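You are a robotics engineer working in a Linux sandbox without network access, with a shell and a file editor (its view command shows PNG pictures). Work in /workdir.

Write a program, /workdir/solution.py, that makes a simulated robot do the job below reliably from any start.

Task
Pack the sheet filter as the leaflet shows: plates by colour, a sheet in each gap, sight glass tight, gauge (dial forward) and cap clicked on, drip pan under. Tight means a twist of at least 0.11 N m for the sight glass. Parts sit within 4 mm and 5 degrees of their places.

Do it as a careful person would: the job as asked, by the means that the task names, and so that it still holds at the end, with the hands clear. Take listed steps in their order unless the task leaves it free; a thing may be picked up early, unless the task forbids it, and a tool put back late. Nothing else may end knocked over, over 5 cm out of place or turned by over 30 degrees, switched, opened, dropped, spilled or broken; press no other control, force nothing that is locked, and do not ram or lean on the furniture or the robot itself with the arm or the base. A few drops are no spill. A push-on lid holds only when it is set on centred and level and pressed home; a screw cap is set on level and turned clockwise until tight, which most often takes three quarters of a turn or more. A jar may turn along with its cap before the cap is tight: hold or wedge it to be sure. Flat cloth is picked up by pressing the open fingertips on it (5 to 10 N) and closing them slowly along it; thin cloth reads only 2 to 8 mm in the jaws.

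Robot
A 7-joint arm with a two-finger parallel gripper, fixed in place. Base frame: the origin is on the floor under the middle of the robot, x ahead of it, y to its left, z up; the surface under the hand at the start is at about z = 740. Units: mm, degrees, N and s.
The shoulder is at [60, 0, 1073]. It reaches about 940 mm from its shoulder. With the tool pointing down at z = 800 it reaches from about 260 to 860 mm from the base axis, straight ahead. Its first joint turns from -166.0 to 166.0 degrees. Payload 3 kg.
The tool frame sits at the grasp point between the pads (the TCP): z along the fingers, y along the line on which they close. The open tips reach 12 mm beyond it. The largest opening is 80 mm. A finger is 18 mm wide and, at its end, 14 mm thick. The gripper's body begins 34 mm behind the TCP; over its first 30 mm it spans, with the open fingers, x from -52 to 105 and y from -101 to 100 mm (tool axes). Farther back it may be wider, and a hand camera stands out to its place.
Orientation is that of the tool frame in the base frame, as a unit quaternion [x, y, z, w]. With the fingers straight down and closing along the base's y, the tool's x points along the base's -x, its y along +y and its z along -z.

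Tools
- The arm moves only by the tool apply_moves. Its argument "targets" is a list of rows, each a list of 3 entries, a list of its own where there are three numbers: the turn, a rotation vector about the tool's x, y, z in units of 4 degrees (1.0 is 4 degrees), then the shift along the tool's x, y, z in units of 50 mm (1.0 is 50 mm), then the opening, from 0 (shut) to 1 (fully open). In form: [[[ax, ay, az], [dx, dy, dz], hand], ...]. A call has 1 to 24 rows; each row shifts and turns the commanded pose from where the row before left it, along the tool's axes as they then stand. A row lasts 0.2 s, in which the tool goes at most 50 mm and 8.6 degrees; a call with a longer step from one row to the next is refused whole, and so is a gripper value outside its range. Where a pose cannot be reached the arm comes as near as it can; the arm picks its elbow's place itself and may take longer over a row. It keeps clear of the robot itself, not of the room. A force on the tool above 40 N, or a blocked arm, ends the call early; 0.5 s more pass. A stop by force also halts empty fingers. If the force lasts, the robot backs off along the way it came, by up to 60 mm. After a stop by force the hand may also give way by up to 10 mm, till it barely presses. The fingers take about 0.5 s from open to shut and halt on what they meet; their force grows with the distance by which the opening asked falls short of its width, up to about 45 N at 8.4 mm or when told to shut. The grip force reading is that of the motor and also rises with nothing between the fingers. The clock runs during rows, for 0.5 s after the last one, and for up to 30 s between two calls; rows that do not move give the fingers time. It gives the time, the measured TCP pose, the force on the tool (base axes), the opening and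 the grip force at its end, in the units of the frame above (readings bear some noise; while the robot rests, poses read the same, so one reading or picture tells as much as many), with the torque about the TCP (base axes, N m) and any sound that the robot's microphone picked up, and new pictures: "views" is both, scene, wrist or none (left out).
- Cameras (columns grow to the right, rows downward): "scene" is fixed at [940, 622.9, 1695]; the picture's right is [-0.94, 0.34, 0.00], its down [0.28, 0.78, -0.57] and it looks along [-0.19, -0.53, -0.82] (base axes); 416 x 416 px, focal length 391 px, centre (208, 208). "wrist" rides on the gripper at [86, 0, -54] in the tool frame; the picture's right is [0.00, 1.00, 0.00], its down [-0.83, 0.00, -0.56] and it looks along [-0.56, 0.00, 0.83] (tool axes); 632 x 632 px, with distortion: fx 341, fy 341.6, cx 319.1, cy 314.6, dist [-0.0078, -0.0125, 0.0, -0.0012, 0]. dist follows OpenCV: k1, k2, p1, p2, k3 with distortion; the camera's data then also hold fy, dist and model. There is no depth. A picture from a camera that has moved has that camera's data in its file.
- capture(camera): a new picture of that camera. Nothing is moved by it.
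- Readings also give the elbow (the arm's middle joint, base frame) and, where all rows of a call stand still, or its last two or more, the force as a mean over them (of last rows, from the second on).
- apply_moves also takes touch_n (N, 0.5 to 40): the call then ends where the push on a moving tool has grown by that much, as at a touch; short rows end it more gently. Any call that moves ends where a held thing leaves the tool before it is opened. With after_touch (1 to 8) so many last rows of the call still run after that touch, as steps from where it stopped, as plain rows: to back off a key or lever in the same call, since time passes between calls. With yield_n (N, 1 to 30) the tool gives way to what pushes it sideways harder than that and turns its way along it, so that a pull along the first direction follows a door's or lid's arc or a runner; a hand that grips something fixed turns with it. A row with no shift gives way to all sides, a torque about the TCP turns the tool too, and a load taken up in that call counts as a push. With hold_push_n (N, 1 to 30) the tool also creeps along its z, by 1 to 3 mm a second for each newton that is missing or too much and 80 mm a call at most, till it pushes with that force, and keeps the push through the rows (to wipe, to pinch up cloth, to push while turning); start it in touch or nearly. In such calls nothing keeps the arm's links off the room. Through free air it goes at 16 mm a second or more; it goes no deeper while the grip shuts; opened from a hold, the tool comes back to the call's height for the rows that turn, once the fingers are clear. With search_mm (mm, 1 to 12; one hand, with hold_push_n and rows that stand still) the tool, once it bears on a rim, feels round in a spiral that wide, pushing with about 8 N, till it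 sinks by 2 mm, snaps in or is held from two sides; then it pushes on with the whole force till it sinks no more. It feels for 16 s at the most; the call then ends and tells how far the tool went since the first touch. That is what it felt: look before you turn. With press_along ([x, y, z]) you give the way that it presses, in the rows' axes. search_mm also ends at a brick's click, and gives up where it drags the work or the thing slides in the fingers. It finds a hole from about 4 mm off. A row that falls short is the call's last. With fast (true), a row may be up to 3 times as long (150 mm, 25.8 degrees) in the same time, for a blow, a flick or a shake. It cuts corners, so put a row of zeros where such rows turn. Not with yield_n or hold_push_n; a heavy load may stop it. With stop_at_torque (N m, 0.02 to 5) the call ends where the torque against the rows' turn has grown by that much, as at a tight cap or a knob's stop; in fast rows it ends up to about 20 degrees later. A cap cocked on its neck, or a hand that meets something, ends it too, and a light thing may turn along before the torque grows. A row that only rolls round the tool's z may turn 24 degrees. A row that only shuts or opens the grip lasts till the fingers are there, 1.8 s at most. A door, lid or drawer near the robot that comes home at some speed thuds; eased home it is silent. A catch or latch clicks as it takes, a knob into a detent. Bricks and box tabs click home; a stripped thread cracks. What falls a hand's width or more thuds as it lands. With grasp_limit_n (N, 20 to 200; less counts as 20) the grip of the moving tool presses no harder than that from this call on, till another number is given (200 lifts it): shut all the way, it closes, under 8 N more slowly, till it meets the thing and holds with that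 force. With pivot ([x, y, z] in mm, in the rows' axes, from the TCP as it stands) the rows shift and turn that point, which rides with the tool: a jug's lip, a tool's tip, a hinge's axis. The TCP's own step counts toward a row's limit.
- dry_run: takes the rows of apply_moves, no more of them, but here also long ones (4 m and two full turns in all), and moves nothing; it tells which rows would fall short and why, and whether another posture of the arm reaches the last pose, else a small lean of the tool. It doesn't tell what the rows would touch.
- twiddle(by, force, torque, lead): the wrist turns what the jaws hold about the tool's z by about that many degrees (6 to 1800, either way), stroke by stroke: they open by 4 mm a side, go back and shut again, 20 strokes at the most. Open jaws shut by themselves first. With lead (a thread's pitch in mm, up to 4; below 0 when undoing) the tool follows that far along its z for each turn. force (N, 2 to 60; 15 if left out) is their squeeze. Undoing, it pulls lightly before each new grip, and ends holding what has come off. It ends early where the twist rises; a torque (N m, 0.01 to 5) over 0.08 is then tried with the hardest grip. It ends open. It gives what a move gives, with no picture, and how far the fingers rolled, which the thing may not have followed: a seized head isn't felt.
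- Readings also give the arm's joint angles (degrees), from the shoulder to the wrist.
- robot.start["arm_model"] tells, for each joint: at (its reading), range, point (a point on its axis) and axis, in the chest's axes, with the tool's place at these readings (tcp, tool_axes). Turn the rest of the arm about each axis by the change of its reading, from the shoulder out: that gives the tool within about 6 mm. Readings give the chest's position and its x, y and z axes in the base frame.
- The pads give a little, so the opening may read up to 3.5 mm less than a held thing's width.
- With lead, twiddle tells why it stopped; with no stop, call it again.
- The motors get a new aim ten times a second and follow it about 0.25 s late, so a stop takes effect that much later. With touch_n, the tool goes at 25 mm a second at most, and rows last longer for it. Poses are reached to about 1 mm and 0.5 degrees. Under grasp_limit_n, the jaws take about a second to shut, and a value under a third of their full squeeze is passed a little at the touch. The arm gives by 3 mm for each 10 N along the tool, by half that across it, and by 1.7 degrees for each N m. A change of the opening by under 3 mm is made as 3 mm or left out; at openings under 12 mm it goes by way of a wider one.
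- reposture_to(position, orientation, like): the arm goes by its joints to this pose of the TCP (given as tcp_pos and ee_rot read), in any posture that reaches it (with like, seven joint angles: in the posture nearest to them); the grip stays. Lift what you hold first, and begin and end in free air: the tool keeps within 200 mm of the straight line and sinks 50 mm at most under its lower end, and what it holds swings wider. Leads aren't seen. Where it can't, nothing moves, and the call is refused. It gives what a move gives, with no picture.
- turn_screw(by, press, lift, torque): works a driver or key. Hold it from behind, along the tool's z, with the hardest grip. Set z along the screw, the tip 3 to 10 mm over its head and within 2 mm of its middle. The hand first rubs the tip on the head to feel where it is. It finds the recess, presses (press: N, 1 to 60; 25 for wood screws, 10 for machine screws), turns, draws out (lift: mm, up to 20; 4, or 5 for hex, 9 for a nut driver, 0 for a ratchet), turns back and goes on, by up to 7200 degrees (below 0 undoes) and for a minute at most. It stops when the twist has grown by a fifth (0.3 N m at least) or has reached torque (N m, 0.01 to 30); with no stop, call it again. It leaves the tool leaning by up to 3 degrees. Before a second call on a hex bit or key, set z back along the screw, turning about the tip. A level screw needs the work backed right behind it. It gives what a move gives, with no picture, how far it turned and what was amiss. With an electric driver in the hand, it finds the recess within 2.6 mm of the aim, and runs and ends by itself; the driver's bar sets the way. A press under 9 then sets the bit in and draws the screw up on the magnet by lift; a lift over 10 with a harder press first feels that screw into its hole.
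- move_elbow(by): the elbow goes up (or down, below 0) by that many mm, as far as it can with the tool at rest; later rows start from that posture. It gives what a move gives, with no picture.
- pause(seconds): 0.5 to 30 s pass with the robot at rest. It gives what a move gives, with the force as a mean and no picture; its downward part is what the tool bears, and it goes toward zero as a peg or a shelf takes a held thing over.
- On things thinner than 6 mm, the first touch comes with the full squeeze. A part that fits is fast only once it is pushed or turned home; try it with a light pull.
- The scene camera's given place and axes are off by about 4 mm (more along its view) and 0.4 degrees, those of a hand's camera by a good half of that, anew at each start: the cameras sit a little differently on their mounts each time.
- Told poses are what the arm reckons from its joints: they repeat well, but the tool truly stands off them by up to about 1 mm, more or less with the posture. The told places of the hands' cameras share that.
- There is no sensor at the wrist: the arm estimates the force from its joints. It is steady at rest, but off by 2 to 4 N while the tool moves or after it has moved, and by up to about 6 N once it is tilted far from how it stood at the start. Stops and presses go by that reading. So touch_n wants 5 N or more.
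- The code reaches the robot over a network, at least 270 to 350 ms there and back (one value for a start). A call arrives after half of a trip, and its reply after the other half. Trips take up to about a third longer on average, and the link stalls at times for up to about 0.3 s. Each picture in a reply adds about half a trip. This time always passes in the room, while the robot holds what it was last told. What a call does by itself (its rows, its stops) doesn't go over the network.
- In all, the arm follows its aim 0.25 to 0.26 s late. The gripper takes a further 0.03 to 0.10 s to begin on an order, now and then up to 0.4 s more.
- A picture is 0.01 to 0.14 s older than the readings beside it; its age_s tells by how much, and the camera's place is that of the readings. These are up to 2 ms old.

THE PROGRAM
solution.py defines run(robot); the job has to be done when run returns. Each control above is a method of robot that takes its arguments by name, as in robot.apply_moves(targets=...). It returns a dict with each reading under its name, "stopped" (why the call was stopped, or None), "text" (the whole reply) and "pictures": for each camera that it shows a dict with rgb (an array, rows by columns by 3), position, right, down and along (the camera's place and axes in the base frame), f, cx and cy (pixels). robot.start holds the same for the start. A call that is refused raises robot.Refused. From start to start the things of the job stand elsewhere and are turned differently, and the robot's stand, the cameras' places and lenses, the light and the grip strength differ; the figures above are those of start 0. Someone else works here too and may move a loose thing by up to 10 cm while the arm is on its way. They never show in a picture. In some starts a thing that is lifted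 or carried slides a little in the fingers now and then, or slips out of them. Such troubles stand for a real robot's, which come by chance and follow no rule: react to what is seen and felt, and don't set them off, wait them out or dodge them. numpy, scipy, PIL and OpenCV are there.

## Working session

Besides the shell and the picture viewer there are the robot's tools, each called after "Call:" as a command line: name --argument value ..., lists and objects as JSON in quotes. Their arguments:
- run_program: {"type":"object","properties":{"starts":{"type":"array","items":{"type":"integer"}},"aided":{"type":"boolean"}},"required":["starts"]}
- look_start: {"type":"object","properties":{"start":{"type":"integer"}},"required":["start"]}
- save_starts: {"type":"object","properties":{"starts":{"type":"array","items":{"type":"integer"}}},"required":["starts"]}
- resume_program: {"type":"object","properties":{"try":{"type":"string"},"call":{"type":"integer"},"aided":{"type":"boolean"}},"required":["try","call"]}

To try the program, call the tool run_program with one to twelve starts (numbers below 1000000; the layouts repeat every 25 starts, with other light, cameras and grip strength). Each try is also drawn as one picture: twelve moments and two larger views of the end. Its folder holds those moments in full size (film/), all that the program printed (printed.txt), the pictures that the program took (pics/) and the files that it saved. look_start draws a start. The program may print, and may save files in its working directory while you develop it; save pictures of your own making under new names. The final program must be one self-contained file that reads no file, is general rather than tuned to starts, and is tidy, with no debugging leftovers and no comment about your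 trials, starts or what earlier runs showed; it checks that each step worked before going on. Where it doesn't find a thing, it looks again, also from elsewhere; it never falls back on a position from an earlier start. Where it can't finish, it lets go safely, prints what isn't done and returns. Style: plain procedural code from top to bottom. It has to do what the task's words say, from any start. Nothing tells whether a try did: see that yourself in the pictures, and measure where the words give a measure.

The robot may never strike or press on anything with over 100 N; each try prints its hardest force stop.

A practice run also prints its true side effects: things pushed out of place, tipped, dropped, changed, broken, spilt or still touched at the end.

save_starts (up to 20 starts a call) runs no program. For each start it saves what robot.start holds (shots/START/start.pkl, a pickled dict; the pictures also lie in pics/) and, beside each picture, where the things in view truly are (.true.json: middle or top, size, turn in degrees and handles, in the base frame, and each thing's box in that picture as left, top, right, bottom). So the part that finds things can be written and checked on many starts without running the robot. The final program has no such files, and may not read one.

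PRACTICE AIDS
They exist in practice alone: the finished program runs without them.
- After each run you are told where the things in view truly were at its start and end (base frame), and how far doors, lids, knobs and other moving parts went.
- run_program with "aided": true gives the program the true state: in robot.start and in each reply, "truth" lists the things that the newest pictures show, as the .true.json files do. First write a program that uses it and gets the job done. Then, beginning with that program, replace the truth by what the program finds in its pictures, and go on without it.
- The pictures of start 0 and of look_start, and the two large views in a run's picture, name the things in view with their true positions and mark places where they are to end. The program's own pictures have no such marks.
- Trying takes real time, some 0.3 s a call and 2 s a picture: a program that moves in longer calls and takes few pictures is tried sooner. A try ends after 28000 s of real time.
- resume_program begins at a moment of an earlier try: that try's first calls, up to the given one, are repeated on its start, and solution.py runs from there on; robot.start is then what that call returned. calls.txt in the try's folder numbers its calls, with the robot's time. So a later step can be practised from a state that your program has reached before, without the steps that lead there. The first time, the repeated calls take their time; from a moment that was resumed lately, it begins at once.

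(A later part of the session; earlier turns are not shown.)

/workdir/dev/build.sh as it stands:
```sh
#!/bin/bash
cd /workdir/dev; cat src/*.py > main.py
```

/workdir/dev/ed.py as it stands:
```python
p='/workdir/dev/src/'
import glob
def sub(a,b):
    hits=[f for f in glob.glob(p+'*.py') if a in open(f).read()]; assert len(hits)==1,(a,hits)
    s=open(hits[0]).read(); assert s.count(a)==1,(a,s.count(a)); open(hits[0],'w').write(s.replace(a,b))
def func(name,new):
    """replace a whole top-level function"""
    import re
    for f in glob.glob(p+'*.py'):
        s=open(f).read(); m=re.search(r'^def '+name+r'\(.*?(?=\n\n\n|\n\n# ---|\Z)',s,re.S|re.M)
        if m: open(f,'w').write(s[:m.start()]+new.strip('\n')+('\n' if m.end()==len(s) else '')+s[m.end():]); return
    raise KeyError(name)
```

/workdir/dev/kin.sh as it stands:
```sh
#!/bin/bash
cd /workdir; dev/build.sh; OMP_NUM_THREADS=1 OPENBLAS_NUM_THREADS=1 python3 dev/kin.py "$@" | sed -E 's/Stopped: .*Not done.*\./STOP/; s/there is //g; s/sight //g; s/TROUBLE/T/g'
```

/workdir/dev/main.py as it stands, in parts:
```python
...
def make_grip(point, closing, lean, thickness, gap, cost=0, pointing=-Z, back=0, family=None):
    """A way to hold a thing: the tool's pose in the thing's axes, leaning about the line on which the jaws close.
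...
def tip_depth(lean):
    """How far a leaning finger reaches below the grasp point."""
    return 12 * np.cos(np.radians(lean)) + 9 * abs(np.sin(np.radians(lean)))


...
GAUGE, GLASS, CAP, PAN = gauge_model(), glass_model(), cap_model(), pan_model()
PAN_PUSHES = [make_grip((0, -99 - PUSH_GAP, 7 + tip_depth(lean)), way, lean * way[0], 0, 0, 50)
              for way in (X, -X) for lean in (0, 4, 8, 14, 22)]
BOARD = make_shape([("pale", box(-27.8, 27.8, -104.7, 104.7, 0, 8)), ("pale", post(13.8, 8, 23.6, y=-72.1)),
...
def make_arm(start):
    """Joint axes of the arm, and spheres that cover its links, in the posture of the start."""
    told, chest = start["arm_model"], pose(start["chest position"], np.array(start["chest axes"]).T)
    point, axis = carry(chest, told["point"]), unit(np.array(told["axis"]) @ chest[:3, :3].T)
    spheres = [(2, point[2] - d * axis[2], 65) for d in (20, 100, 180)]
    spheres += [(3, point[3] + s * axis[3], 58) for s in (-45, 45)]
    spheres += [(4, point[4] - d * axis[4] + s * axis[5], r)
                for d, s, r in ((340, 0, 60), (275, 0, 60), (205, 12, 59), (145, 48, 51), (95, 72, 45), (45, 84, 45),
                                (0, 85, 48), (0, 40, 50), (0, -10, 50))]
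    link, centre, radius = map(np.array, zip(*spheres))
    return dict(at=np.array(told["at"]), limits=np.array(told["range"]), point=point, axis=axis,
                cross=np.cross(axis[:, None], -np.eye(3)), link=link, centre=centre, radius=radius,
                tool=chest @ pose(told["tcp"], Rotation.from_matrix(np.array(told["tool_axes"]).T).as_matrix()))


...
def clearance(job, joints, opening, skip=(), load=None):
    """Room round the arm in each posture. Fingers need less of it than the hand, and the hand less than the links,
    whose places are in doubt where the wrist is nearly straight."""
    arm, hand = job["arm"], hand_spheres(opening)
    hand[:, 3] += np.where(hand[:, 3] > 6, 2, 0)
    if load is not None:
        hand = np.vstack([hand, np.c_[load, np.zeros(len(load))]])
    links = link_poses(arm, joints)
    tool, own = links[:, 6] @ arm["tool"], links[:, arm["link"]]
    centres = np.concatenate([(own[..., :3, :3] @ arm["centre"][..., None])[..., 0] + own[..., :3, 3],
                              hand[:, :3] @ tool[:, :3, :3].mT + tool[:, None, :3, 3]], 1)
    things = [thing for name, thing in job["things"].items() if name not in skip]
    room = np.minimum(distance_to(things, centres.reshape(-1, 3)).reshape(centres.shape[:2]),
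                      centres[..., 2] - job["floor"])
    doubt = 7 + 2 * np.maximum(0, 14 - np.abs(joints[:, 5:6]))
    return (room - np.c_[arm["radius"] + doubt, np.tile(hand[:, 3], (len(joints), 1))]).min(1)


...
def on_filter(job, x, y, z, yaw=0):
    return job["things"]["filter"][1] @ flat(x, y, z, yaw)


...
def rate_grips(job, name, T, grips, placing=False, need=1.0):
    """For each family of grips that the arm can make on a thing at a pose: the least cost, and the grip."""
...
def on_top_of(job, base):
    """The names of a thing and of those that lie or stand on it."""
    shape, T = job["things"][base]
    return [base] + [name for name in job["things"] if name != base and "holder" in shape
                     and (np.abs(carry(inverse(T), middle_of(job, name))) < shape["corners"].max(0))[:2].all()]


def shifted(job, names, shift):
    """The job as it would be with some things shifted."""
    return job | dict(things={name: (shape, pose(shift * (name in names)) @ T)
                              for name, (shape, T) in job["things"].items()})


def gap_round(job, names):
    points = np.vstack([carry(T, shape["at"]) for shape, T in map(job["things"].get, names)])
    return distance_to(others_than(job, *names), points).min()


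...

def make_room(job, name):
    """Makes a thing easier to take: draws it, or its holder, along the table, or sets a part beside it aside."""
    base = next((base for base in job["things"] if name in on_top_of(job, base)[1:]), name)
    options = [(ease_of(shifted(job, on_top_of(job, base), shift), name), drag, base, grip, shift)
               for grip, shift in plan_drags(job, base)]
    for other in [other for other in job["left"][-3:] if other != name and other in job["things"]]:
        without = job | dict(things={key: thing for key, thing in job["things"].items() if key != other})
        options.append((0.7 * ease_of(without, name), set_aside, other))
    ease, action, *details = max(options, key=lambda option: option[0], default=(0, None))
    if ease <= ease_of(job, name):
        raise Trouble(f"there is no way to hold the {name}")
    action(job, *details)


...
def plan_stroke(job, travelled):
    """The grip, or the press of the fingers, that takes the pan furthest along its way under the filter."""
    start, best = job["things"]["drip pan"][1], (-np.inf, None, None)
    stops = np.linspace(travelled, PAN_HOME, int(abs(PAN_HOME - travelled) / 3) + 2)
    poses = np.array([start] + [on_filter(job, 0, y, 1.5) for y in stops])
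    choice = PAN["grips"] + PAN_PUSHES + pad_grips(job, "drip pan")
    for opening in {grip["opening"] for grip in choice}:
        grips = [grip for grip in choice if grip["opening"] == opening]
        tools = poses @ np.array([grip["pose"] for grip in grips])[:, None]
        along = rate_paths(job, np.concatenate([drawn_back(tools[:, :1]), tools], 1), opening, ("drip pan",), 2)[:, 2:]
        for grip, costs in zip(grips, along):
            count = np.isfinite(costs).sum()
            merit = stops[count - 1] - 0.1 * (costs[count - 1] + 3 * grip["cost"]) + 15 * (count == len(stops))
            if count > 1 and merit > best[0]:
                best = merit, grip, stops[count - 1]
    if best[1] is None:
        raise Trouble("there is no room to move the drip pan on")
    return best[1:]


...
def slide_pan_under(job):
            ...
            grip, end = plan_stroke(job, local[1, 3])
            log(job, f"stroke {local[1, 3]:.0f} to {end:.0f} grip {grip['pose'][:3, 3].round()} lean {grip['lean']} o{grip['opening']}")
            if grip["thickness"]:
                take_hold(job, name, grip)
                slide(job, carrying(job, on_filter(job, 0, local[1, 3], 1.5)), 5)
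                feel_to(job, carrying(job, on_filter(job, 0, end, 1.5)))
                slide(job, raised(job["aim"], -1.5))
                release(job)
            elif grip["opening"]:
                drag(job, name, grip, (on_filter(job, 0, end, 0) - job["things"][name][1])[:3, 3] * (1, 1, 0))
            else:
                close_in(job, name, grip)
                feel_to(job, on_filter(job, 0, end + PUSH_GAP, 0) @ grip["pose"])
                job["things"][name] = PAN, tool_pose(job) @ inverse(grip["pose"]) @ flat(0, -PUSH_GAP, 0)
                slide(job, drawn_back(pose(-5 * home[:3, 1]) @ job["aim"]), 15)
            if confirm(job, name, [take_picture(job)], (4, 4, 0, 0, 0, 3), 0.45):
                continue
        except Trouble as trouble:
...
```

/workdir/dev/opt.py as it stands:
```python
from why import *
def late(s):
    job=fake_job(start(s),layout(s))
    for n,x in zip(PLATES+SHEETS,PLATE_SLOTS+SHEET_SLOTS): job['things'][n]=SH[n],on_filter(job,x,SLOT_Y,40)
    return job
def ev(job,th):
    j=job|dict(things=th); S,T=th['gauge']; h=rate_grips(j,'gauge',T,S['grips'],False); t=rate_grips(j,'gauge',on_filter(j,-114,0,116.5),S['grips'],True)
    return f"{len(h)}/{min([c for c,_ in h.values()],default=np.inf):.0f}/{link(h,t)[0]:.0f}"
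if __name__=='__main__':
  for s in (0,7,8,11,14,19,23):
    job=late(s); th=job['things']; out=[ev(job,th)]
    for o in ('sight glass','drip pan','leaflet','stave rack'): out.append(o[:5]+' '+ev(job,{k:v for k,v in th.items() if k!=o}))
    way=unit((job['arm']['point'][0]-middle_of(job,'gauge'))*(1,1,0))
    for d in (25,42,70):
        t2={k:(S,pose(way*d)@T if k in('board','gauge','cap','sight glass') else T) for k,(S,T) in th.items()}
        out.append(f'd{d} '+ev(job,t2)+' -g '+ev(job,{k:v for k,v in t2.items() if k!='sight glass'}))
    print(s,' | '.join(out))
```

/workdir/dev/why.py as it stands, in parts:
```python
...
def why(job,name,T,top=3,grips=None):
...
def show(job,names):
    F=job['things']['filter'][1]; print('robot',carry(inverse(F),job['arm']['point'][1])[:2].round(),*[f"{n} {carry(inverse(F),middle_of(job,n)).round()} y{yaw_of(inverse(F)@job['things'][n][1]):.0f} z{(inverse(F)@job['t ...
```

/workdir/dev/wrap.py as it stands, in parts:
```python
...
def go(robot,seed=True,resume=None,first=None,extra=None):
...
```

```bash
cd /workdir/dev; python3 - <<'EOF'
from ed import *
func('ease_of','''
def ease_of(job, name, wanted):
    """How many ways there are to take a thing. The wanted ones count most, and those that lack some room a little."""
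    shape, T = job["things"][name]
    return sum(weight * (20 if family in wanted else 1) for need, weight in ((2, 1), (-8, 0.2), (-25, 0.04))
               for family in rate_grips(job, name, T, shape["grips"], need=need))
''')
sub('def make_room(job, name):','def make_room(job, name, goal):')
sub('make_room(job, name)\n','make_room(job, name, goal)\n')
sub('''    options = [(ease_of(shifted(job, on_top_of(job, base), shift), name), drag''','''    wanted = rate_grips(job, name, goal, job["things"][name][0]["grips"], True)
    options = [(ease_of(shifted(job, on_top_of(job, base), shift), name, wanted), drag''')
sub('ease_of(without, name)','ease_of(without, name, wanted)')
sub('ease <= ease_of(job, name)','ease <= ease_of(job, name, wanted)')
sub('''PAN_PUSHES = [make_grip((0, -99 - PUSH_GAP, 7 + tip_depth(lean)), way, lean * way[0], 0, 0, 50)
              for way in (X, -X) for lean in (0, 4, 8, 14, 22)]''','''PAN_PUSHES = [make_grip((x, -99 - PUSH_GAP, 16 + tip_depth(lean)), way, lean * way[0], 0, gap, 40 + abs(x))
              for x, gap in ((0, 0), (-7, 0), (7, 0), (-22, 30), (22, 30)) for way in (X, -X)
              for lean in (0, 3, 6, 9, 14, 22)]''')
sub('''            merit = stops[count - 1] - 0.1 * (costs[count - 1] + 3 * grip["cost"]) + 15 * (count == len(stops))
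''','''            merit = (count + 5 * (count == len(stops))) / (100 + costs[count - 1] + 2 * grip["cost"])
''')
sub('''            elif grip["opening"]:
''','''            elif grip["opening"] == 6:
''')
EOF
cat > t.py <<'EOF'
from opt import *
job=late(11); n='drip pan'; show(job,[n,'sheet holder']); T=job['things'][n][1]; E=on_filter(job,0,PAN_ENTRY,0)
desc=lambda h:sorted({(int(g['pose'][0,3]),int(g['pose'][1,3])) for c,g in h.values()})
print('entry',desc(rate_grips(job,n,E,PAN['grips'],True)))
F=job['things']['filter'][1]
for x,y in ((219,-132),(190,-104),(200,-64),(180,-132),(150,-178),(120,-178),(180,-160)):
    print(x,y,desc(rate_grips(job,n,on_filter(job,x,y,0,-5),PAN['grips'])))
EOF
./kin.sh 11,22 late; python3 t.py
```

```text
11: drip pan inf/inf; room: drag ['drip pan'] [-28.  28.   0.] lean 15; room: drag ['drip pan'] [10. 39.  0.] lean 8; T no way to hold the drip pan; STOP (129s)
22: glass inf/245; glass inf/166; -160o6; -139o6; -119o6; -98o6; -65o6; -44o6; -26o0; -23o0 (34s)
robot [-142.  646.] drip pan [ 219. -132.   15.] y-5 z[0. 0. 1.] sheet holder [-196. -114.   17.] y16 z[0. 0. 1.]
entry [(-51, 35), (-51, 42)]
219 -132 []
190 -104 [(51, 0), (51, 21), (51, 28), (51, 35), (51, 42), (51, 49), (51, 56), (51, 63), (51, 70)]
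200 -64 [(51, -14), (51, -7), (51, 0), (51, 7), (51, 14), (51, 21), (51, 28), (51, 35), (51, 42), (51, 49), (51, 56), (51, 63), (51, 70)]
180 -132 [(51, 21), (51, 28), (51, 35), (51, 42), (51, 49), (51, 56), (51, 63), (51, 70)]
150 -178 [(51, 56), (51, 63), (51, 70)]
120 -178 []
180 -160 [(51, 49), (51, 56), (51, 63), (51, 70)]
```

```bash
cd /workdir/dev; cat > t.py <<'EOF'
from opt import *
job=late(11); n='drip pan'
desc=lambda h:sorted({(int(g['pose'][0,3]),int(g['pose'][1,3])) for c,g in h.values()})
for x,y,a in ((0,-178,0),(-15,-178,0),(-30,-178,0),(-45,-178,0),(-60,-178,0),(-20,-178,10),(-20,-178,-10),(0,-178,10),(0,-182,20),(0,-182,-15)):
    T=on_filter(job,x,y,0,a); job['things'][n]=PAN,T
    print(x,y,a,round(gap_round(job,[n])),desc(rate_grips(job,n,T,PAN['grips'])))
T=on_filter(job,-15,-178,0); why(job,n,T,4,[g for g in PAN['grips'] if g['pose'][0,3]>50])
EOF
python3 t.py
```

```text
0 -178 0 12 [(-51, 35), (-51, 42)]
-15 -178 0 5 []
-30 -178 0 5 []
-45 -178 0 -4 []
-60 -178 0 -16 [(51, 42)]
-20 -178 10 10 [(-51, 42)]
-20 -178 -10 5 []
0 -178 10 13 [(-51, 49)]
0 -182 20 16 [(-51, 49), (-51, 56), (-51, 63)]
0 -182 -15 20 [(-51, 28), (-51, 35)]
   drip pan reach 81 clear 0
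      -2.3 filter tilt 0 lean 0 [51. 56. 16.] q4 47
      -3.6 second blue plate tilt 4 lean 4 [51. 42. 17.] q4 46
      -4.6 second blue plate tilt 4 lean 4 [51. 49. 17.] q4 52
      -6.3 filter tilt 4 lean 4 [51. 70. 17.] q4 47
```

```bash
cd /workdir/dev; python3 - <<'EOF'
from ed import *
sub('''    doubt = 7 + 2 * np.maximum(0, 14 - np.abs(joints[:, 5:6]))
''','''    doubt = 2 * np.maximum(0, 14 - np.abs(joints[:, 5:6]))
''')
sub('''    spheres = [(2, point[2] - d * axis[2], 65) for d in (20, 100, 180)]
    spheres += [(3, point[3] + s * axis[3], 58) for s in (-45, 45)]
''','''    spheres = [(2, point[2] - d * axis[2], 75) for d in (20, 100, 180)]
    spheres += [(3, point[3] + s * axis[3], 68) for s in (-45, 45)]
''')
sub('''((340, 0, 60), (275, 0, 60), (205, 12, 59), (145, 48, 51), (95, 72, 45), (45, 84, 45),
                                (0, 85, 48), (0, 40, 50), (0, -10, 50))]''','''((340, 0, 68), (275, 0, 67), (205, 12, 66), (145, 48, 57), (95, 72, 50), (45, 84, 49),
                                (0, 85, 52), (0, 40, 53), (0, -10, 53))]''')
sub('''    """Room round the arm in each posture. Fingers need less of it than the hand, and the hand less than the links,
    whose places are in doubt where the wrist is nearly straight."""''','''    """Room round the arm in each posture. The links need more of it where the wrist is nearly straight, since the
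    arm may then turn them as it likes."""''')
EOF
./build.sh; cat > ../solution.py <<'EOF'
import sys; sys.path.insert(0,'/workdir/dev')
from wrap import *
def run(robot): go(robot)
EOF
./kin.sh 22,19 late
```

```text
22: glass inf/223; glass inf/143; -160o6; -139o6; -119o6; -98o6; -59o6; -41o6; -26o0; -23o0 (33s)
19: gauge inf/173; glass inf/93; cap inf/inf; room: drag ['board', 'cap'] [-40.  -0.   0.] lean 30; -160o22; -139o22; -119o22; -68o6; -53o36; -26o0; -20o0 (35s)
```

Call:
run_program --starts '[0,1,2,7,14,19,22,23]' --aided true

```text
start 0: the program ran to its end; ended at 775 s after 370 calls; force stops 0; side effects: none; picture: runs/024_start0/film.png
truly, at the start (base frame, mm): inlet plate middle [532.0, -252.0, 813.0], turned 98.0 degrees; outlet plate middle [518.0, -153.0, 813.0], turned 98.0 degrees; inlet plate middle [525.0, -203.0, 813.0], turned 98.0 degrees; outlet plate middle [510.0, -104.0, 813.0], turned 98.0 degrees; filter sheet middle [809.0, -257.0, 810.0], turned 77.0 degrees; filter sheet middle [818.0, -220.0, 810.0], turned 77.0 degrees; filter sheet middle [826.0, -183.0, 810.0], turned 77.0 degrees; filter sheet middle [834.0, -146.0, 810.0], turned 77.0 degrees; filter sheet middle [842.0, -109.0, 810.0], turned 77.0 degrees; drip pan middle [791.0, 313.0, 755.0], turned 76.0 degrees; pressure gauge middle [838.0, 453.0, 790.0], turned 76.0 degrees; sight glass middle [775.0, 454.0, 763.0], turned 151.0 degrees; vent cap middle [695.0, 489.0, 757.0], turned 76.0 degrees; leaflet middle [450.0, 321.0, 873.0], turned 92.0 degrees; oak stave middle [652.0, 581.0, 800.0], turned 90.0 degrees
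truly, at the end (base frame, mm): inlet plate middle [689.0, 46.0, 843.0], turned 90.0 degrees; outlet plate middle [688.0, 72.0, 843.0], turned 90.0 degrees; inlet plate middle [689.0, 98.0, 843.0], turned 90.0 degrees; outlet plate middle [690.0, 124.0, 843.0], turned 90.0 degrees; filter sheet middle [689.0, 33.0, 840.0], turned 90.0 degrees; filter sheet middle [690.0, 57.0, 840.0], turned 90.0 degrees; filter sheet middle [690.0, 86.0, 840.0], turned 91.0 degrees; filter sheet middle [691.0, 111.0, 840.0], turned 90.0 degrees; filter sheet middle [691.0, 136.0, 840.0], turned 90.0 degrees; drip pan middle [711.0, 86.0, 755.0], turned 90.0 degrees; pressure gauge middle [688.0, -29.0, 895.0], turned 91.0 degrees; sight glass middle [690.0, 199.0, 891.0], turned -72.0 degrees; vent cap middle [690.0, 199.0, 928.0], turned 47.0 degrees; leaflet middle [450.0, 321.0, 873.0], turned 92.0 degrees
The filter is packed.
502

start 1: the program ran to its end; ended at 644 s after 291 calls; force stops 0; side effects: none; picture: runs/024_start1/film.png
truly, at the start (base frame, mm): inlet plate middle [545.0, -409.0, 813.0], turned 118.0 degrees; outlet plate middle [499.0, -321.0, 813.0], turned 118.0 degrees; inlet plate middle [522.0, -365.0, 813.0], turned 118.0 degrees; outlet plate middle [475.0, -277.0, 813.0], turned 118.0 degrees; filter sheet middle [784.0, -366.0, 810.0], turned 120.0 degrees; filter sheet middle [765.0, -333.0, 810.0], turned 120.0 degrees; filter sheet middle [746.0, -299.0, 810.0], turned 120.0 degrees; filter sheet middle [727.0, -266.0, 810.0], turned 120.0 degrees; filter sheet middle [709.0, -233.0, 810.0], turned 120.0 degrees; drip pan middle [745.0, 156.0, 755.0], turned 112.0 degrees; pressure gauge middle [750.0, 375.0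, 751.0], turned 69.0 degrees; sight glass middle [699.0, 323.0, 787.0], turned 74.0 degrees; vent cap middle [640.0, 360.0, 757.0], turned 171.0 degrees; leaflet middle [426.0, 101.0, 873.0], turned 94.0 degrees
truly, at the end (base frame, mm): inlet plate middle [640.0, -103.0, 843.0], turned 90.0 degrees; outlet plate middle [639.0, -78.0, 843.0], turned 90.0 degrees; inlet plate middle [640.0, -51.0, 843.0], turned 90.0 degrees; outlet plate middle [640.0, -26.0, 843.0], turned 90.0 degrees; filter sheet middle [640.0, -117.0, 840.0], turned 90.0 degrees; filter sheet middle [640.0, -91.0, 840.0], turned 90.0 degrees; filter sheet middle [640.0, -66.0, 840.0], turned 90.0 degrees; filter sheet middle [640.0, -39.0, 840.0], turned 90.0 degrees; filter sheet middle [639.0, -13.0, 840.0], turned 90.0 degrees; drip pan middle [657.0, -67.0, 755.0], turned 91.0 degrees; pressure gauge middle [638.0, -179.0, 895.0], turned 87.0 degrees; sight glass middle [640.0, 49.0, 891.0], turned 29.0 degrees; vent cap middle [640.0, 49.0, 928.0], turned 97.0 degrees; leaflet middle [426.0, 101.0, 873.0], turned 94.0 degrees
The filter is packed.
425

start 2: the program ran to its end; ended at 601 s after 275 calls; force stops 1, the hardest at 40 N; side effects: none; picture: runs/024_start2/film.png
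truly, at the start (base frame, mm): inlet plate middle [793.0, 357.0, 813.0], turned -90.0 degrees; outlet plate middle [794.0, 257.0, 813.0], turned -90.0 degrees; inlet plate middle [793.0, 307.0, 813.0], turned -90.0 degrees; outlet plate middle [794.0, 207.0, 813.0], turned -90.0 degrees; filter sheet middle [496.0, 279.0, 810.0], turned -98.0 degrees; filter sheet middle [491.0, 242.0, 810.0], turned -98.0 degrees; filter sheet middle [486.0, 204.0, 810.0], turned -98.0 degrees; filter sheet middle [481.0, 166.0, 810.0], turned -98.0 degrees; filter sheet middle [476.0, 129.0, 810.0], turned -98.0 degrees; drip pan middle [636.0, -99.0, 755.0], turned -95.0 degrees; pressure gauge middle [607.0, -215.0, 790.0], turned -108.0 degrees; sight glass middle [701.0, -240.0, 764.0], turned -13.0 degrees; vent cap middle [747.0, -261.0, 757.0], turned -108.0 degrees; sheet holder middle [486.0, 204.0, 757.0], turned -98.0 degrees
truly, at the end (base frame, mm): inlet plate middle [659.0, 103.0, 843.0], turned -90.0 degrees; outlet plate middle [661.0, 78.0, 843.0], turned -90.0 degrees; inlet plate middle [660.0, 51.0, 843.0], turned -90.0 degrees; outlet plate middle [660.0, 25.0, 843.0], turned -90.0 degrees; filter sheet middle [659.0, 116.0, 840.0], turned -90.0 degrees; filter sheet middle [660.0, 90.0, 840.0], turned -90.0 degrees; filter sheet middle [660.0, 64.0, 840.0], turned -90.0 degrees; filter sheet middle [659.0, 37.0, 840.0], turned -90.0 degrees; filter sheet middle [659.0, 13.0, 840.0], turned -90.0 degrees; drip pan middle [636.0, -99.0, 755.0], turned -95.0 degrees; pressure gauge middle [662.0, 179.0, 895.0], turned -90.0 degrees; sight glass middle [660.0, -49.0, 891.0], turned -10.0 degrees; vent cap middle [660.0, -49.0, 928.0], turned 41.0 degrees
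Stopped: the arm ran into something (stopped in row 3: the force on the tool passed its limit at 40 N (the readings are from after the stop); the commanded pose is now the measured one). Not done: drip pan.
398

start 7: the program ran to its end; ended at 837 s after 379 calls; force stops 0; side effects: none; picture: runs/024_start7/film.png
truly, at the start (base frame, mm): inlet plate middle [296.0, -417.0, 813.0], turned 65.0 degrees; outlet plate middle [338.0, -326.0, 813.0], turned 65.0 degrees; inlet plate middle [317.0, -371.0, 813.0], turned 65.0 degrees; outlet plate middle [359.0, -280.0, 813.0], turned 65.0 degrees; filter sheet middle [474.0, -573.0, 810.0], turned 61.0 degrees; filter sheet middle [493.0, -540.0, 810.0], turned 61.0 degrees; filter sheet middle [511.0, -507.0, 810.0], turned 61.0 degrees; filter sheet middle [530.0, -473.0, 810.0], turned 61.0 degrees; filter sheet middle [548.0, -440.0, 810.0], turned 61.0 degrees; drip pan middle [795.0, -160.0, 755.0], turned 54.0 degrees; pressure gauge middle [950.0, -143.0, 790.0], turned 32.0 degrees; sight glass middle [904.0, -98.0, 763.0], turned -148.0 degrees; vent cap middle [872.0, -19.0, 757.0], turned 32.0 degrees; plate holder middle [327.0, -348.0, 753.0], turned 65.0 degrees
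truly, at the end (base frame, mm): inlet plate middle [556.0, -278.0, 843.0], turned 45.0 degrees; outlet plate middle [574.0, -260.0, 843.0], turned 45.0 degrees; inlet plate middle [593.0, -240.0, 843.0], turned 45.0 degrees; outlet plate middle [611.0, -223.0, 843.0], turned 45.0 degrees; filter sheet middle [546.0, -288.0, 840.0], turned 45.0 degrees; filter sheet middle [564.0, -269.0, 840.0], turned 45.0 degrees; filter sheet middle [584.0, -251.0, 840.0], turned 45.0 degrees; filter sheet middle [603.0, -231.0, 840.0], turned 45.0 degrees; filter sheet middle [620.0, -214.0, 840.0], turned 45.0 degrees; drip pan middle [595.0, -263.0, 755.0], turned 45.0 degrees; pressure gauge middle [501.0, -330.0, 895.0], turned 44.0 degrees; sight glass middle [664.0, -170.0, 891.0], turned -32.0 degrees; vent cap middle [664.0, -170.0, 928.0], turned -177.0 degrees
The filter is packed.
611

start 14: the program ran to its end; ended at 756 s after 345 calls; force stops 0; side effects: none; picture: runs/024_start14/film.png
truly, at the start (base frame, mm): inlet plate middle [223.0, -420.0, 813.0], turned 30.0 degrees; outlet plate middle [309.0, -370.0, 813.0], turned 30.0 degrees; inlet plate middle [266.0, -395.0, 813.0], turned 30.0 degrees; outlet plate middle [353.0, -345.0, 813.0], turned 30.0 degrees; filter sheet middle [430.0, -619.0, 810.0], turned 46.0 degrees; filter sheet middle [456.0, -592.0, 810.0], turned 46.0 degrees; filter sheet middle [483.0, -564.0, 810.0], turned 46.0 degrees; filter sheet middle [509.0, -537.0, 810.0], turned 46.0 degrees; filter sheet middle [535.0, -509.0, 810.0], turned 46.0 degrees; drip pan middle [756.0, -258.0, 755.0], turned 10.0 degrees; pressure gauge middle [946.0, -122.0, 759.0], turned -128.0 degrees; sight glass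 middle [890.0, -96.0, 787.0], turned 44.0 degrees; vent cap middle [845.0, -32.0, 757.0], turned 74.0 degrees; plate holder middle [288.0, -383.0, 753.0], turned 30.0 degrees
truly, at the end (base frame, mm): inlet plate middle [520.0, -313.0, 843.0], turned 45.0 degrees; outlet plate middle [538.0, -296.0, 843.0], turned 45.0 degrees; inlet plate middle [558.0, -276.0, 843.0], turned 45.0 degrees; outlet plate middle [575.0, -258.0, 843.0], turned 45.0 degrees; filter sheet middle [585.0, -249.0, 840.0], turned 45.0 degrees; filter sheet middle [567.0, -267.0, 840.0], turned 45.0 degrees; filter sheet middle [548.0, -286.0, 840.0], turned 45.0 degrees; filter sheet middle [529.0, -304.0, 840.0], turned 45.0 degrees; filter sheet middle [510.0, -323.0, 840.0], turned 45.0 degrees; drip pan middle [562.0, -300.0, 755.0], turned 45.0 degrees; pressure gauge middle [466.0, -365.0, 895.0], turned 46.0 degrees; sight glass middle [629.0, -206.0, 891.0], turned 3.0 degrees; vent cap middle [629.0, -206.0, 928.0], turned 14.0 degrees
The filter is packed.
519

start 19: the program ran to its end; ended at 927 s after 423 calls; force stops 1, the hardest at 40 N; side effects: none; picture: runs/024_start19/film.png
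truly, at the start (base frame, mm): inlet plate middle [499.0, -110.0, 813.0], turned 96.0 degrees; outlet plate middle [488.0, -11.0, 813.0], turned 96.0 degrees; inlet plate middle [493.0, -60.0, 813.0], turned 96.0 degrees; outlet plate middle [482.0, 39.0, 813.0], turned 96.0 degrees; filter sheet middle [641.0, -250.0, 810.0], turned 56.0 degrees; filter sheet middle [662.0, -218.0, 810.0], turned 56.0 degrees; filter sheet middle [683.0, -186.0, 810.0], turned 56.0 degrees; filter sheet middle [704.0, -155.0, 810.0], turned 56.0 degrees; filter sheet middle [726.0, -123.0, 810.0], turned 56.0 degrees; drip pan middle [754.0, 329.0, 755.0], turned 88.0 degrees; pressure gauge middle [622.0, 409.0, 764.0], turned -148.0 degrees; sight glass middle [720.0, 517.0, 787.0], turned 63.0 degrees; vent cap middle [658.0, 549.0, 757.0], turned 63.0 degrees; leaflet middle [499.0, 394.0, 873.0], turned 89.0 degrees
truly, at the end (base frame, mm): inlet plate middle [690.0, 96.0, 843.0], turned 90.0 degrees; outlet plate middle [689.0, 121.0, 843.0], turned 90.0 degrees; inlet plate middle [689.0, 148.0, 843.0], turned 90.0 degrees; outlet plate middle [690.0, 174.0, 843.0], turned 90.0 degrees; filter sheet middle [690.0, 187.0, 840.0], turned 90.0 degrees; filter sheet middle [689.0, 160.0, 840.0], turned 90.0 degrees; filter sheet middle [689.0, 135.0, 840.0], turned 90.0 degrees; filter sheet middle [690.0, 108.0, 840.0], turned 90.0 degrees; filter sheet middle [689.0, 82.0, 840.0], turned 90.0 degrees; drip pan middle [707.0, 135.0, 755.0], turned 90.0 degrees; pressure gauge middle [688.0, 21.0, 895.0], turned 91.0 degrees; sight glass middle [690.0, 249.0, 891.0], turned 114.0 degrees; vent cap middle [690.0, 249.0, 928.0], turned -130.0 degrees; leaflet middle [499.0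, 394.0, 873.0], turned 89.0 degrees
The filter is packed.
646

start 22: the program ran to its end; ended at 973 s after 448 calls; force stops 0; side effects: none; picture: runs/024_start22/film.png
truly, at the start (base frame, mm): inlet plate middle [256.0, -552.0, 813.0], turned 43.0 degrees; outlet plate middle [329.0, -483.0, 813.0], turned 43.0 degrees; inlet plate middle [292.0, -517.0, 813.0], turned 43.0 degrees; outlet plate middle [365.0, -449.0, 813.0], turned 43.0 degrees; filter sheet middle [312.0, -700.0, 810.0], turned 35.0 degrees; filter sheet middle [343.0, -678.0, 810.0], turned 35.0 degrees; filter sheet middle [374.0, -656.0, 810.0], turned 35.0 degrees; filter sheet middle [405.0, -634.0, 810.0], turned 35.0 degrees; filter sheet middle [436.0, -612.0, 810.0], turned 35.0 degrees; drip pan middle [743.0, -368.0, 755.0], turned 35.0 degrees; pressure gauge middle [874.0, -196.0, 790.0], turned 44.0 degrees; sight glass middle [816.0, -157.0, 764.0], turned 30.0 degrees; vent cap middle [771.0, -91.0, 757.0], turned 44.0 degrees; plate holder middle [311.0, -500.0, 753.0], turned 43.0 degrees
truly, at the end (base frame, mm): inlet plate middle [520.0, -455.0, 843.0], turned 45.0 degrees; outlet plate middle [538.0, -436.0, 843.0], turned 45.0 degrees; inlet plate middle [557.0, -417.0, 843.0], turned 45.0 degrees; outlet plate middle [575.0, -400.0, 843.0], turned 45.0 degrees; filter sheet middle [511.0, -465.0, 840.0], turned 45.0 degrees; filter sheet middle [529.0, -447.0, 840.0], turned 45.0 degrees; filter sheet middle [548.0, -428.0, 840.0], turned 45.0 degrees; filter sheet middle [566.0, -410.0, 840.0], turned 45.0 degrees; filter sheet middle [585.0, -391.0, 840.0], turned 45.0 degrees; drip pan middle [561.0, -440.0, 755.0], turned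 44.0 degrees; pressure gauge middle [466.0, -507.0, 895.0], turned 46.0 degrees; sight glass middle [629.0, -347.0, 891.0], turned 101.0 degrees; vent cap middle [629.0, -347.0, 928.0], turned 14.0 degrees; plate holder middle [311.0, -500.0, 753.0], turned 43.0 degrees
The filter is packed.
669

start 23: the program ran to its end; ended at 689 s after 306 calls; force stops 0; side effects: none; picture: runs/024_start23/film.png
truly, at the start (base frame, mm): inlet plate middle [848.0, 201.0, 813.0], turned -102.0 degrees; outlet plate middle [827.0, 103.0, 813.0], turned -102.0 degrees; inlet plate middle [838.0, 152.0, 813.0], turned -102.0 degrees; outlet plate middle [816.0, 55.0, 813.0], turned -102.0 degrees; filter sheet middle [559.0, 152.0, 810.0], turned -72.0 degrees; filter sheet middle [571.0, 116.0, 810.0], turned -72.0 degrees; filter sheet middle [583.0, 80.0, 810.0], turned -72.0 degrees; filter sheet middle [595.0, 44.0, 810.0], turned -72.0 degrees; filter sheet middle [607.0, 8.0, 810.0], turned -72.0 degrees; drip pan middle [545.0, -319.0, 755.0], turned -75.0 degrees; pressure gauge middle [544.0, -449.0, 756.0], turned 83.0 degrees; sight glass middle [615.0, -481.0, 787.0], turned -81.0 degrees; vent cap middle [684.0, -469.0, 757.0], turned -81.0 degrees; sheet holder middle [583.0, 80.0, 757.0], turned -72.0 degrees
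truly, at the end (base frame, mm): inlet plate middle [659.0, -97.0, 843.0], turned -90.0 degrees; outlet plate middle [661.0, -121.0, 843.0], turned -90.0 degrees; inlet plate middle [660.0, -149.0, 843.0], turned -90.0 degrees; outlet plate middle [661.0, -174.0, 843.0], turned -90.0 degrees; filter sheet middle [661.0, -186.0, 840.0], turned -90.0 degrees; filter sheet middle [661.0, -161.0, 840.0], turned -90.0 degrees; filter sheet middle [661.0, -135.0, 840.0], turned -90.0 degrees; filter sheet middle [661.0, -109.0, 840.0], turned -90.0 degrees; filter sheet middle [660.0, -82.0, 840.0], turned -90.0 degrees; drip pan middle [640.0, -134.0, 755.0], turned -90.0 degrees; pressure gauge middle [662.0, -21.0, 895.0], turned -90.0 degrees; sight glass middle [660.0, -249.0, 891.0], turned 43.0 degrees; vent cap middle [660.0, -249.0, 928.0], turned 174.0 degrees; sheet holder middle [583.0, 80.0, 757.0], turned -72.0 degrees
The filter is packed.
524
```

```bash
cd /workdir; ls runs/024_start2 runs/024_start2/film | tr '\n' ' '; python3 dev/sm.py 024 1300
```

```text
runs/024_start2: calls.txt film film.png kept.pkl log.pkl log.txt pics printed.txt solution.py survey.pkl  runs/024_start2/film: 00_0s.png 01_27s.png 02_49s.png 03_80s.png 04_112s.png 05_147s.png 06_183s.png 07_227s.png 08_285s.png 09_380s.png 10_511s.png 11_601s.png ## 024_start0 hand sheet 1 0.95 1 0.3 5.8 -0.2 10.6 0.2; sheet 1 set down left 87.9; hand sheet 1 0.9 -2 -0 0.1 0 -2.1 0; hand sheet 4 0.95 1.3 0.5 6.7 0.5 10.9 -0.2; room: drag; 2 gauge mv3.1 col0.93 sh0.74; no snap at 0.3; plan sight glass: direct inf best 205 of 109 here 5 there 1; plan sight glass: direct inf best 128 of 55 here 18 there 1; hand sight glass 0.9 -4.1 0.1 3 0 0.5 0.1; cap off 159.2 0.2; stroke -180 to -159 grip [-512116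] lean 0 o22; cap off 138.6 0.1; stroke -159 to -138 grip [-51 016] lean 0 o22; 1 drip pan mv0.2 col0.69 sh0.45; cap off 117.8 0.2; stroke -138 to -118 grip [-51 -2116] lean 0 o22; 1 drip pan mv0.2 col0.57 sh0.52; cap off 97.5 0.2; stroke -118 to -62 grip [-12 -9243] lean 15 o6; room: drag; cap off 44.0 0.2; stroke -65 to -41 grip [ 12 -9241] lean 0 o6; room: drag; cap off 21.3 0.9; stroke -42 to -23 grip [ 0 -104 28] lean 30 o0
## 024_start1 plan gauge: direct inf best 292 of 193 here 8 there 229; plan gauge: direct 155 best 155 of 193 here 66 there 229; hand gauge 0.55 -1.1 -0.3 1.1 0 2.4 -0; no snap at 0.2; gauge off 1.8 3.4; cap off 237.8 21.9; drip pan off 157.5 0.0; stroke -178 to -110 grip [-51 -3517] lean 4 o22; 1 drip pan mv1.2 col0.66 sh0.49; drip pan off 89.9 0.7; stroke -110 to -53 grip [0 -8118] lean 0 o36; drip pan off 32.8 0.8; stroke -53 to -20 grip [ 0 -104 29] lean 90 o0; 1 drip pan mv2.3 col0.41 sh0.54; drip pan off 2.6 0.5
## 024_start14 2 sight glass mv2.6 col0.68 sh0.51; 1 sight glass mv1.0 col0.66 sh0.48; hand gauge 0.66 -0.3 0.1 0.8 -0 -6.2 -0; plan gauge: direct inf best 384 of 385 here 1 there 312;    refused reposture_to it found no way there; nothing moved;    refused reposture_to it found no way there; nothing moved;    refused reposture_to it found no way there; nothing moved; plan gauge: direct 153 best 153 of 193 here 96 there 312; hand gauge 0.57 2.3 -0.1 -0.8 0 3.7 -0; no snap at -2.4; hand gauge 0.43 -1.2 0.1 -1.2 0 -4.2 -0; 1 gauge mv1.1 col0.88 sh0.45; gauge off 4.3 4.4; 2 gauge mv5.1 col0.96 sh0.77; cap off 198.9 35.0; 1 drip pan mv0.7 col0.75 sh0.44; hand drip pan 0.68 -1.3 0.1 2.7 0 0.1 0.1; drip pan off 157.5 0.0; stroke -178 to -101 grip [-51 -3517] lean 4 o22; drip pan off 80.2 0.6; stroke -101 to -35 grip [0 -8119] lean 10 o36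; drip pan off 14.2 0.1; stroke -35 to -20 grip [ 0 -104 30] lean 140 o0; 1 drip pan mv4.6 col0.48 sh0.59; drip pan off 3.7 0.4; stroke -17 to -20 grip [0 -8121] lean 30 o36; 1 drip pan mv1.6 col0.61 sh0.47; 1 drip pan mv2.2 col0.53 sh0.51; drip pan off 2.7 0.9
## 024_start19 cap 0.35; plan gauge: direct inf best 168 of 193 here 2 there 247; 2 gauge mv3.1 col0.93 sh0.8; no snap at 1.2; plan sight glass: direct inf best 92 of 55 here 8 there 1; room: drag; 2 cap mv2.4 col0.04 sh0.26; cap off 157.0 0.0; stroke -177 to -160 grip [-512116] lean 0 o22; cap off 139.6 0.3; stroke -160 to -139 grip [-51 016] lean 0 o22; 1 drip pan mv0.5 col0.68 sh0.54; cap off 118.7 0.4; stroke -139 to -119 grip [-51 -2116] lean 0 o22; cap off 99.1 0.5; stroke -120 to -67 grip [-12 -8643] lean 15 o6; STOP cap  [377] stopped in row 2: the force on the tool passed its limit at 40 N (the readings are from after the stop); the c; TROUBLE the arm ran into something (stopped in row 2: the force on the tool passed its limit at 40 N (the readings are from after the stop);; cap off 48.3 0.5; stroke -69 to -55 grip [0 -8118] lean 0 o36; cap off 35.1 0.4; stroke -56 to -26 grip [ -22 -104 28] lean 00 o30; cap off 4.2 0.2; stroke -25 to -20 grip [ 0 -104 29] lean 60 o0; 1 drip pan mv3.8 col0.35 sh0.55; cap off 3.5 0.3; stroke -17 to -20 grip [ 0 -104 29] lean 90 o0; 1 drip pan mv3.6 col0.35 sh0.62; cap off 3.0 0.2
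## 024_start2 hand sheet 4 0.95 0.6 0 2.7 0 2.8 -0; no snap at 0.4; plan sight glass: direct inf best 200 of 109 here 14 there 1; plan sight glass: direct inf best 130 of 55 here 13 there 1; hand sight glass 0.46 0.9 -0.3 -0.1 -0 -0.7 -0; cap off 164.0 5.1; room: drag; STOP cap  [274] stopped in row 3: the force on the tool passed its limit at 40 N (the readings are from after the stop); the c
## 024_start22 filter 0.35; filter 0.38; board 0.38; cap 0.39; 2 gauge mv3.1 col0.94 sh0.73; no snap at 0.6; 2 sight glass mv3.6 col0.52 sh0.39; plan sight glass: direct inf best 261 of 109 here 6 there 1; plan sight glass: direct inf best 140 of 55 here 9 there 1; 1 sight glass mv0.6 col0.75 sh0.52; hand sight glass 0.74 1.8 -0.2 -0.4 0.1 -2.3 -0.2; cap off 157.6 0.0; stroke -178 to -160 grip [-253515] lean 0 o6; room: drag; cap off 141.7 0.9; stroke -162 to -144 grip [-25 716] lean 4 o6; room: drag; 1 drip pan mv0.6 col0.65 sh0.34; 2 drip pan mv1.7 col0.76 sh0.54; cap off 124.5 1.6; stroke -145 to -124 grip [-25 -1416] lean 4 o6; 1 drip pan mv0.6 col0.62 sh0.27; 2 drip pan mv8.2 col0.72 sh0.53; cap off 113.4 2.0; stroke -134 to -125 grip [-51 -1416] lean 0 o22; 1 drip pan mv2.5 col0.69 sh0.46; 1 drip pan mv2.2 col0.67 sh0.44; 2 drip pan mv1.8 col0.6 sh0.53; cap off 103.2 0.2; stroke -124 to -103 grip [-25 -3516] lean 4 o6; 1 drip pan mv0.5 col0.48 sh0.29; 2 drip pan mv5.2 col0.4 sh0.51; cap off 88.9 0.9; stroke -109 to -68 grip [-12 -8643] lean 15 o6; 1 drip pan mv2.4 col0.49 sh0.42; 2 drip pan mv3.8 col0.42 sh0.57; cap off 52.3 1.1; stroke -73 to -44 grip [-12 -9242] lean 4 o6; 1 drip pan mv4.9 col0.51 sh0.52; cap off 30.3 0.9; stroke -51 to -40 grip [-12 -9241] lean 0 o6; room: drag; 1 drip
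## 024_start23 plan gauge: direct inf best 284 of 193 here 55 there 333; hand gauge 0.66 2.4 0.2 -0.2 0 -4.5 0; cap off 207.2 14.9; hand drip pan 0.73 -0.9 0.1 1.8 -0.1 -2.3 0; drip pan off 157.5 0.0; stroke -178 to -20 grip [0 -8121] lean 30 o36
## 024_start7 sheet 4 set down left 92.2; hand sheet 4 0.94 -0.2 -0 2.5 0.1 4.7 -0.2; room: drag; 2 gauge mv3.2 col0.95 sh0.76; hand gauge 0.58 1.2 0.1 -0.7 -0.1 -3.4 0.1; no snap at 0.8; 1 gauge mv1.6 col0.86 sh0.53; 2 sight glass mv4.7 col0.63 sh0.68; plan sight glass: direct inf best 224 of 109 here 1 there 1; plan sight glass: direct inf best 125 of 55 here 17 there 1; hand sight glass 0.81 -3.7 -0 2.6 -0 -4 -0; 2 sight glass mv4.3 col0.54 sh0.67; hand sight glass 0.67 -0.1 -0.4 2.6 -0.1 2.4 -0; 1 sight glass mv0.5 col0.62 sh0.52; sight glass off 2.2 3.8; cap off 224.5 8.7; drip pan off 157.5 0.0; stroke -178 to -104 grip [-51 -3516] lean 0 o22; drip pan off 83.1 0.2; stroke -104 to -35 grip [0 -8119] lean 10 o36; drip pan off 13.3 0.3; stroke -34 to -20 grip [ 0 -104 30] lean 140 o0; 1 drip pan mv5.0 col0.5 sh0.61; drip pan off 3.8 0.4; stroke -17 to -20 grip [ 0 -104 30] lean 140 o0; 1 drip pan mv4.8 col0.5 sh0.61; drip pan off 3.7 0.3; stroke -17 to -20 grip [ 0 -104 30] lean 140 o0; 1 drip pan mv4.2 col0.49 sh0.63; drip pan off 3.1 0.3
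```

```bash
cd /workdir; cl(){ sed -E "s/'press_along': \[[^]]*\]//; s/mean force.*\]//; s/; the commanded.*//" | cut -c1-210; }; grep -B7 '^  \[274\]' runs/024_start2/log.txt | cl; grep -B5 -A3 '^  \[377\]' runs/024_start19/log.txt | cl; grep -B2 -A7 'no snap' runs/024_start0/log.txt | cl;  grep -B6 -A12 'no snap' runs/024_start14/log.txt | cl
```

```text
  [267] 587.8 apply n2  [599.4, -125.0, 981.1] F [-0.7, 1.0, 0.1] w 6.1 0.1 q [-9, 7, -4, 123, 1, 50, -49] 
  [268] 589.0 repos n0  [604.9, -126.0, 1030.5] F [-0.8, 0.3, -0.2] w 6.1 0.1 q [-9, 2, -4, 124, 1, 50, -49]
  [269] 591.6 repos n0  [533.9, 267.1, 882.3] F [-2.0, -0.3, 1.3] w 6.1 0.1 q [28, 15, 1, 132, -1, 28, 22]
  [270] 592.8 repos n0  [517.4, 257.6, 835.9] F [-0.3, 2.3, 2.0] w 6.1 0.0 q [28, 20, 1, 132, -1, 28, 23]
  [271] 594.0 apply n2  [518.1, 257.5, 800.4] F [0.0, 0.1, 0.6] w 6.1 0.0 q [28, 25, 1, 131, -1, 24, 23]
  [272] 595.3 apply n2 {'touch_n': 8} [518.1, 257.4, 789.2] F [-1.0, 1.0, 1.4] w 6.1 0.0 q [28, 26, 1, 131, -1, 23, 23]
  [273] 597.3 apply n6 {'hold_push_n': 8, } [517.7, 257.4, 786.6] F [-4.0, -0.4, 6.2] w 6.1 0.0 q [28, 27, 1, 131, -1, 22, 23] 
  [274] 598.5 apply n11 {'hold_push_n': 8, } [517.8, 260.4, 786.6] F [0.2, -0.4, 1.3] w 6.1 0.1 q [28, 27, 1, 131, -1, 22, 23] stops so far: 1, the hardest at 40 N stopped in row 3: the force on the tool passed
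  [372] 833.4 apply n2  [892.1, 122.7, 798.5] F [0.8, 0.0, -0.5] w 5.5 0.0 q [6, 73, 4, 46, -2, 46, -187]
  [373] 834.7 apply n2 {'touch_n': 8} [892.7, 122.6, 787.3] F [0.7, 0.0, 0.9] w 5.5 0.1 q [6, 75, 4, 43, -2, 47, -187]
  [374] 836.7 apply n6 {'hold_push_n': 8, } [893.9, 123.0, 783.9] F [-2.2, -0.7, 7.6] w 5.5 0.3 q [6, 76, 4, 42, -2, 47, -187] 
  [375] 840.4 apply n14 {'hold_push_n': 8, } [843.6, 122.1, 783.8] F [8.6, -0.9, 6.9] w 5.4 0.1 q [6, 60, 4, 72, -3, 33, -185]
  [376] 841.4 apply n1  [841.7, 121.7, 784.0] F [11.3, -0.6, -0.9] w 5.5 0.0 q [6, 60, 4, 72, -3, 34, -185]
  [377] 842.5 apply n2  [839.2, 121.4, 787.2] F [0.9, -0.1, 1.1] w 5.5 0.1 q [6, 59, 4, 73, -3, 34, -184] stops so far: 1, the hardest at 40 N stopped in row 2: the force on the tool passed its limit at 40 N (t
TROUBLE the arm ran into something (stopped in row 2: the force on the tool passed its limit at 40 N (the readings are from after the stop)
  [378] 843.8 apply n2  [832.5, 118.6, 816.1] F [1.6, -1.2, 0.6] w 5.5 0.0 q [5, 54, 5, 77, -4, 34, -184] stops so far: 1, the hardest at 40 N
  [379] 845.5 apply n2  [832.3, 118.7, 816.5] F [1.5, -1.1, 1.0] w 80.0 0.0 q [5, 54, 5, 77, -4, 34, -184]  stops so far: 1, the hardest at 40 N
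  [205] 377.4 apply n2  [688.0, -30.4, 926.1] F [-0.3, -0.4, -1.2] w 49.0 44.5 q [-6, 20, 0, 118, 50, 35, -42]
  [206] 395.7 apply n20 {'hold_push_n': 28, , 'search_mm': 4} [689.1, -29.3, 910.3] F [4.0, 1.2, 3.2] w 49.0 44.6 q [-8, 22, 2, 118, 53, 34, -45] 
no snap at 0.3
  [207] 398.6 apply n10 {'hold_push_n': 30, } [687.7, -29.8, 908.9] F [-5.1, 3.6, 30.2] w 49.0 44.7 q [-8, 22, 2, 118, 54, 34, -46]  heard: snap
  [208] 401.0 apply n8 {'hold_push_n': 1, } [687.7, -29.7, 909.0] F [-0.2, -0.5, 0.5] w 49.0 44.7 q [-8, 22, 2, 118, 53, 34, -46] 
  [209] 402.5 apply n2  [687.7, -29.1, 907.7] F [1.8, 0.2, -1.4] w 63.8 0.1 q [-8, 22, 2, 118, 52, 34, -44] 
  [210] 404.2 apply n4  [671.6, -50.2, 950.9] F [0.0, 0.4, -1.6] w 63.8 0.1 q [-9, 16, 0, 120, 49, 38, -42]
  [211] capture wrist
confirm1 gauge moved [1.1 1.1] colour 0.87 0.74 [-113.1   -0.5  116.4] yaw 1.2 tilt 1.1
off 0.3 1.7
  [207] 417.1 repos n0  [459.6, -363.4, 957.3] F [-3.9, -0.1, -0.7] w 49.1 36.9 q [-30, 3, -11, 138, 135, 20, -114]
  [208] capture wrist
in hand gauge 0.57 [ 2.3 -0.1 -0.8] [ 0.   3.7 -0. ]
  [209] 419.5 apply n1  [460.6, -364.8, 958.6] F [-2.1, -0.3, -0.2] w 49.1 37.7 q [-30, 3, -12, 138, 144, 22, -122]
  [210] 420.7 apply n2  [460.4, -365.3, 929.6] F [-1.0, -2.4, 0.0] w 49.1 36.8 q [-30, 7, -12, 139, 147, 26, -126]
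  [211] 435.5 apply n20 {'hold_push_n': 28, , 'search_mm': 4} [461.5, -371.5, 911.2] F [-1.9, -2.4, 0.7] w 49.0 37.1 q [-30, 10, -14, 138, 151, 31, -129]  stopped in row 20: it sank and bears again, or is held 
no snap at -2.4
  [212] 438.4 apply n10 {'hold_push_n': 30, } [464.9, -370.4, 909.5] F [-1.8, 3.9, 28.3] w 48.8 36.2 q [-30, 11, -14, 138, 151, 32, -129] 
  [213] 440.8 apply n8 {'hold_push_n': 1, } [462.1, -371.8, 909.7] F [-1.6, -0.9, 0.3] w 48.8 36.0 q [-29, 10, -14, 138, 151, 31, -129] 
  [214] 442.3 apply n3 {'touch_n': 6} [462.3, -371.8, 917.1] F [-2.5, -1.1, -1.3] w 48.8 35.7 q [-29, 9, -14, 138, 150, 30, -128]
  [215] 443.7 apply n3  [462.0, -371.8, 947.3] F [-1.9, -1.4, -0.9] w 48.8 35.3 q [-29, 5, -14, 138, 148, 26, -126]
  [216] capture wrist
in hand gauge 0.43 [-1.2  0.1 -1.2] [ 0.  -4.2 -0. ]
  [217] 445.9 apply n1  [462.2, -364.0, 957.3] F [-0.5, -0.7, 0.0] w 48.8 36.0 q [-29, 4, -12, 137, 135, 20, -113]
  [218] 447.1 apply n2  [462.2, -363.8, 927.5] F [-3.3, -0.8, 0.4] w 48.8 36.2 q [-29, 8, -13, 137, 140, 24, -118]
  [219] 454.0 apply n20 {'hold_push_n': 28, , 'search_mm': 4} [459.6, -361.6, 908.5] F [-3.9, 0.3, 0.4] w 48.8 36.1 q [-29, 10, -14, 139, 140, 30, -118]  heard: snap stopped in row 20: it sank and bears again, 
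  [220] 455.5 apply n2  [460.6, -361.4, 908.6] F [-3.2, -0.5, 0.2] w 63.8 0.1 q [-29, 10, -14, 139, 141, 30, -118] 
  [221] 457.1 apply n4  [421.4, -345.2, 935.6] F [-2.8, -0.8, -0.6] w 63.8 0.1 q [-30, 0, -15, 146, 137, 28, -117]
  [222] capture wrist
```

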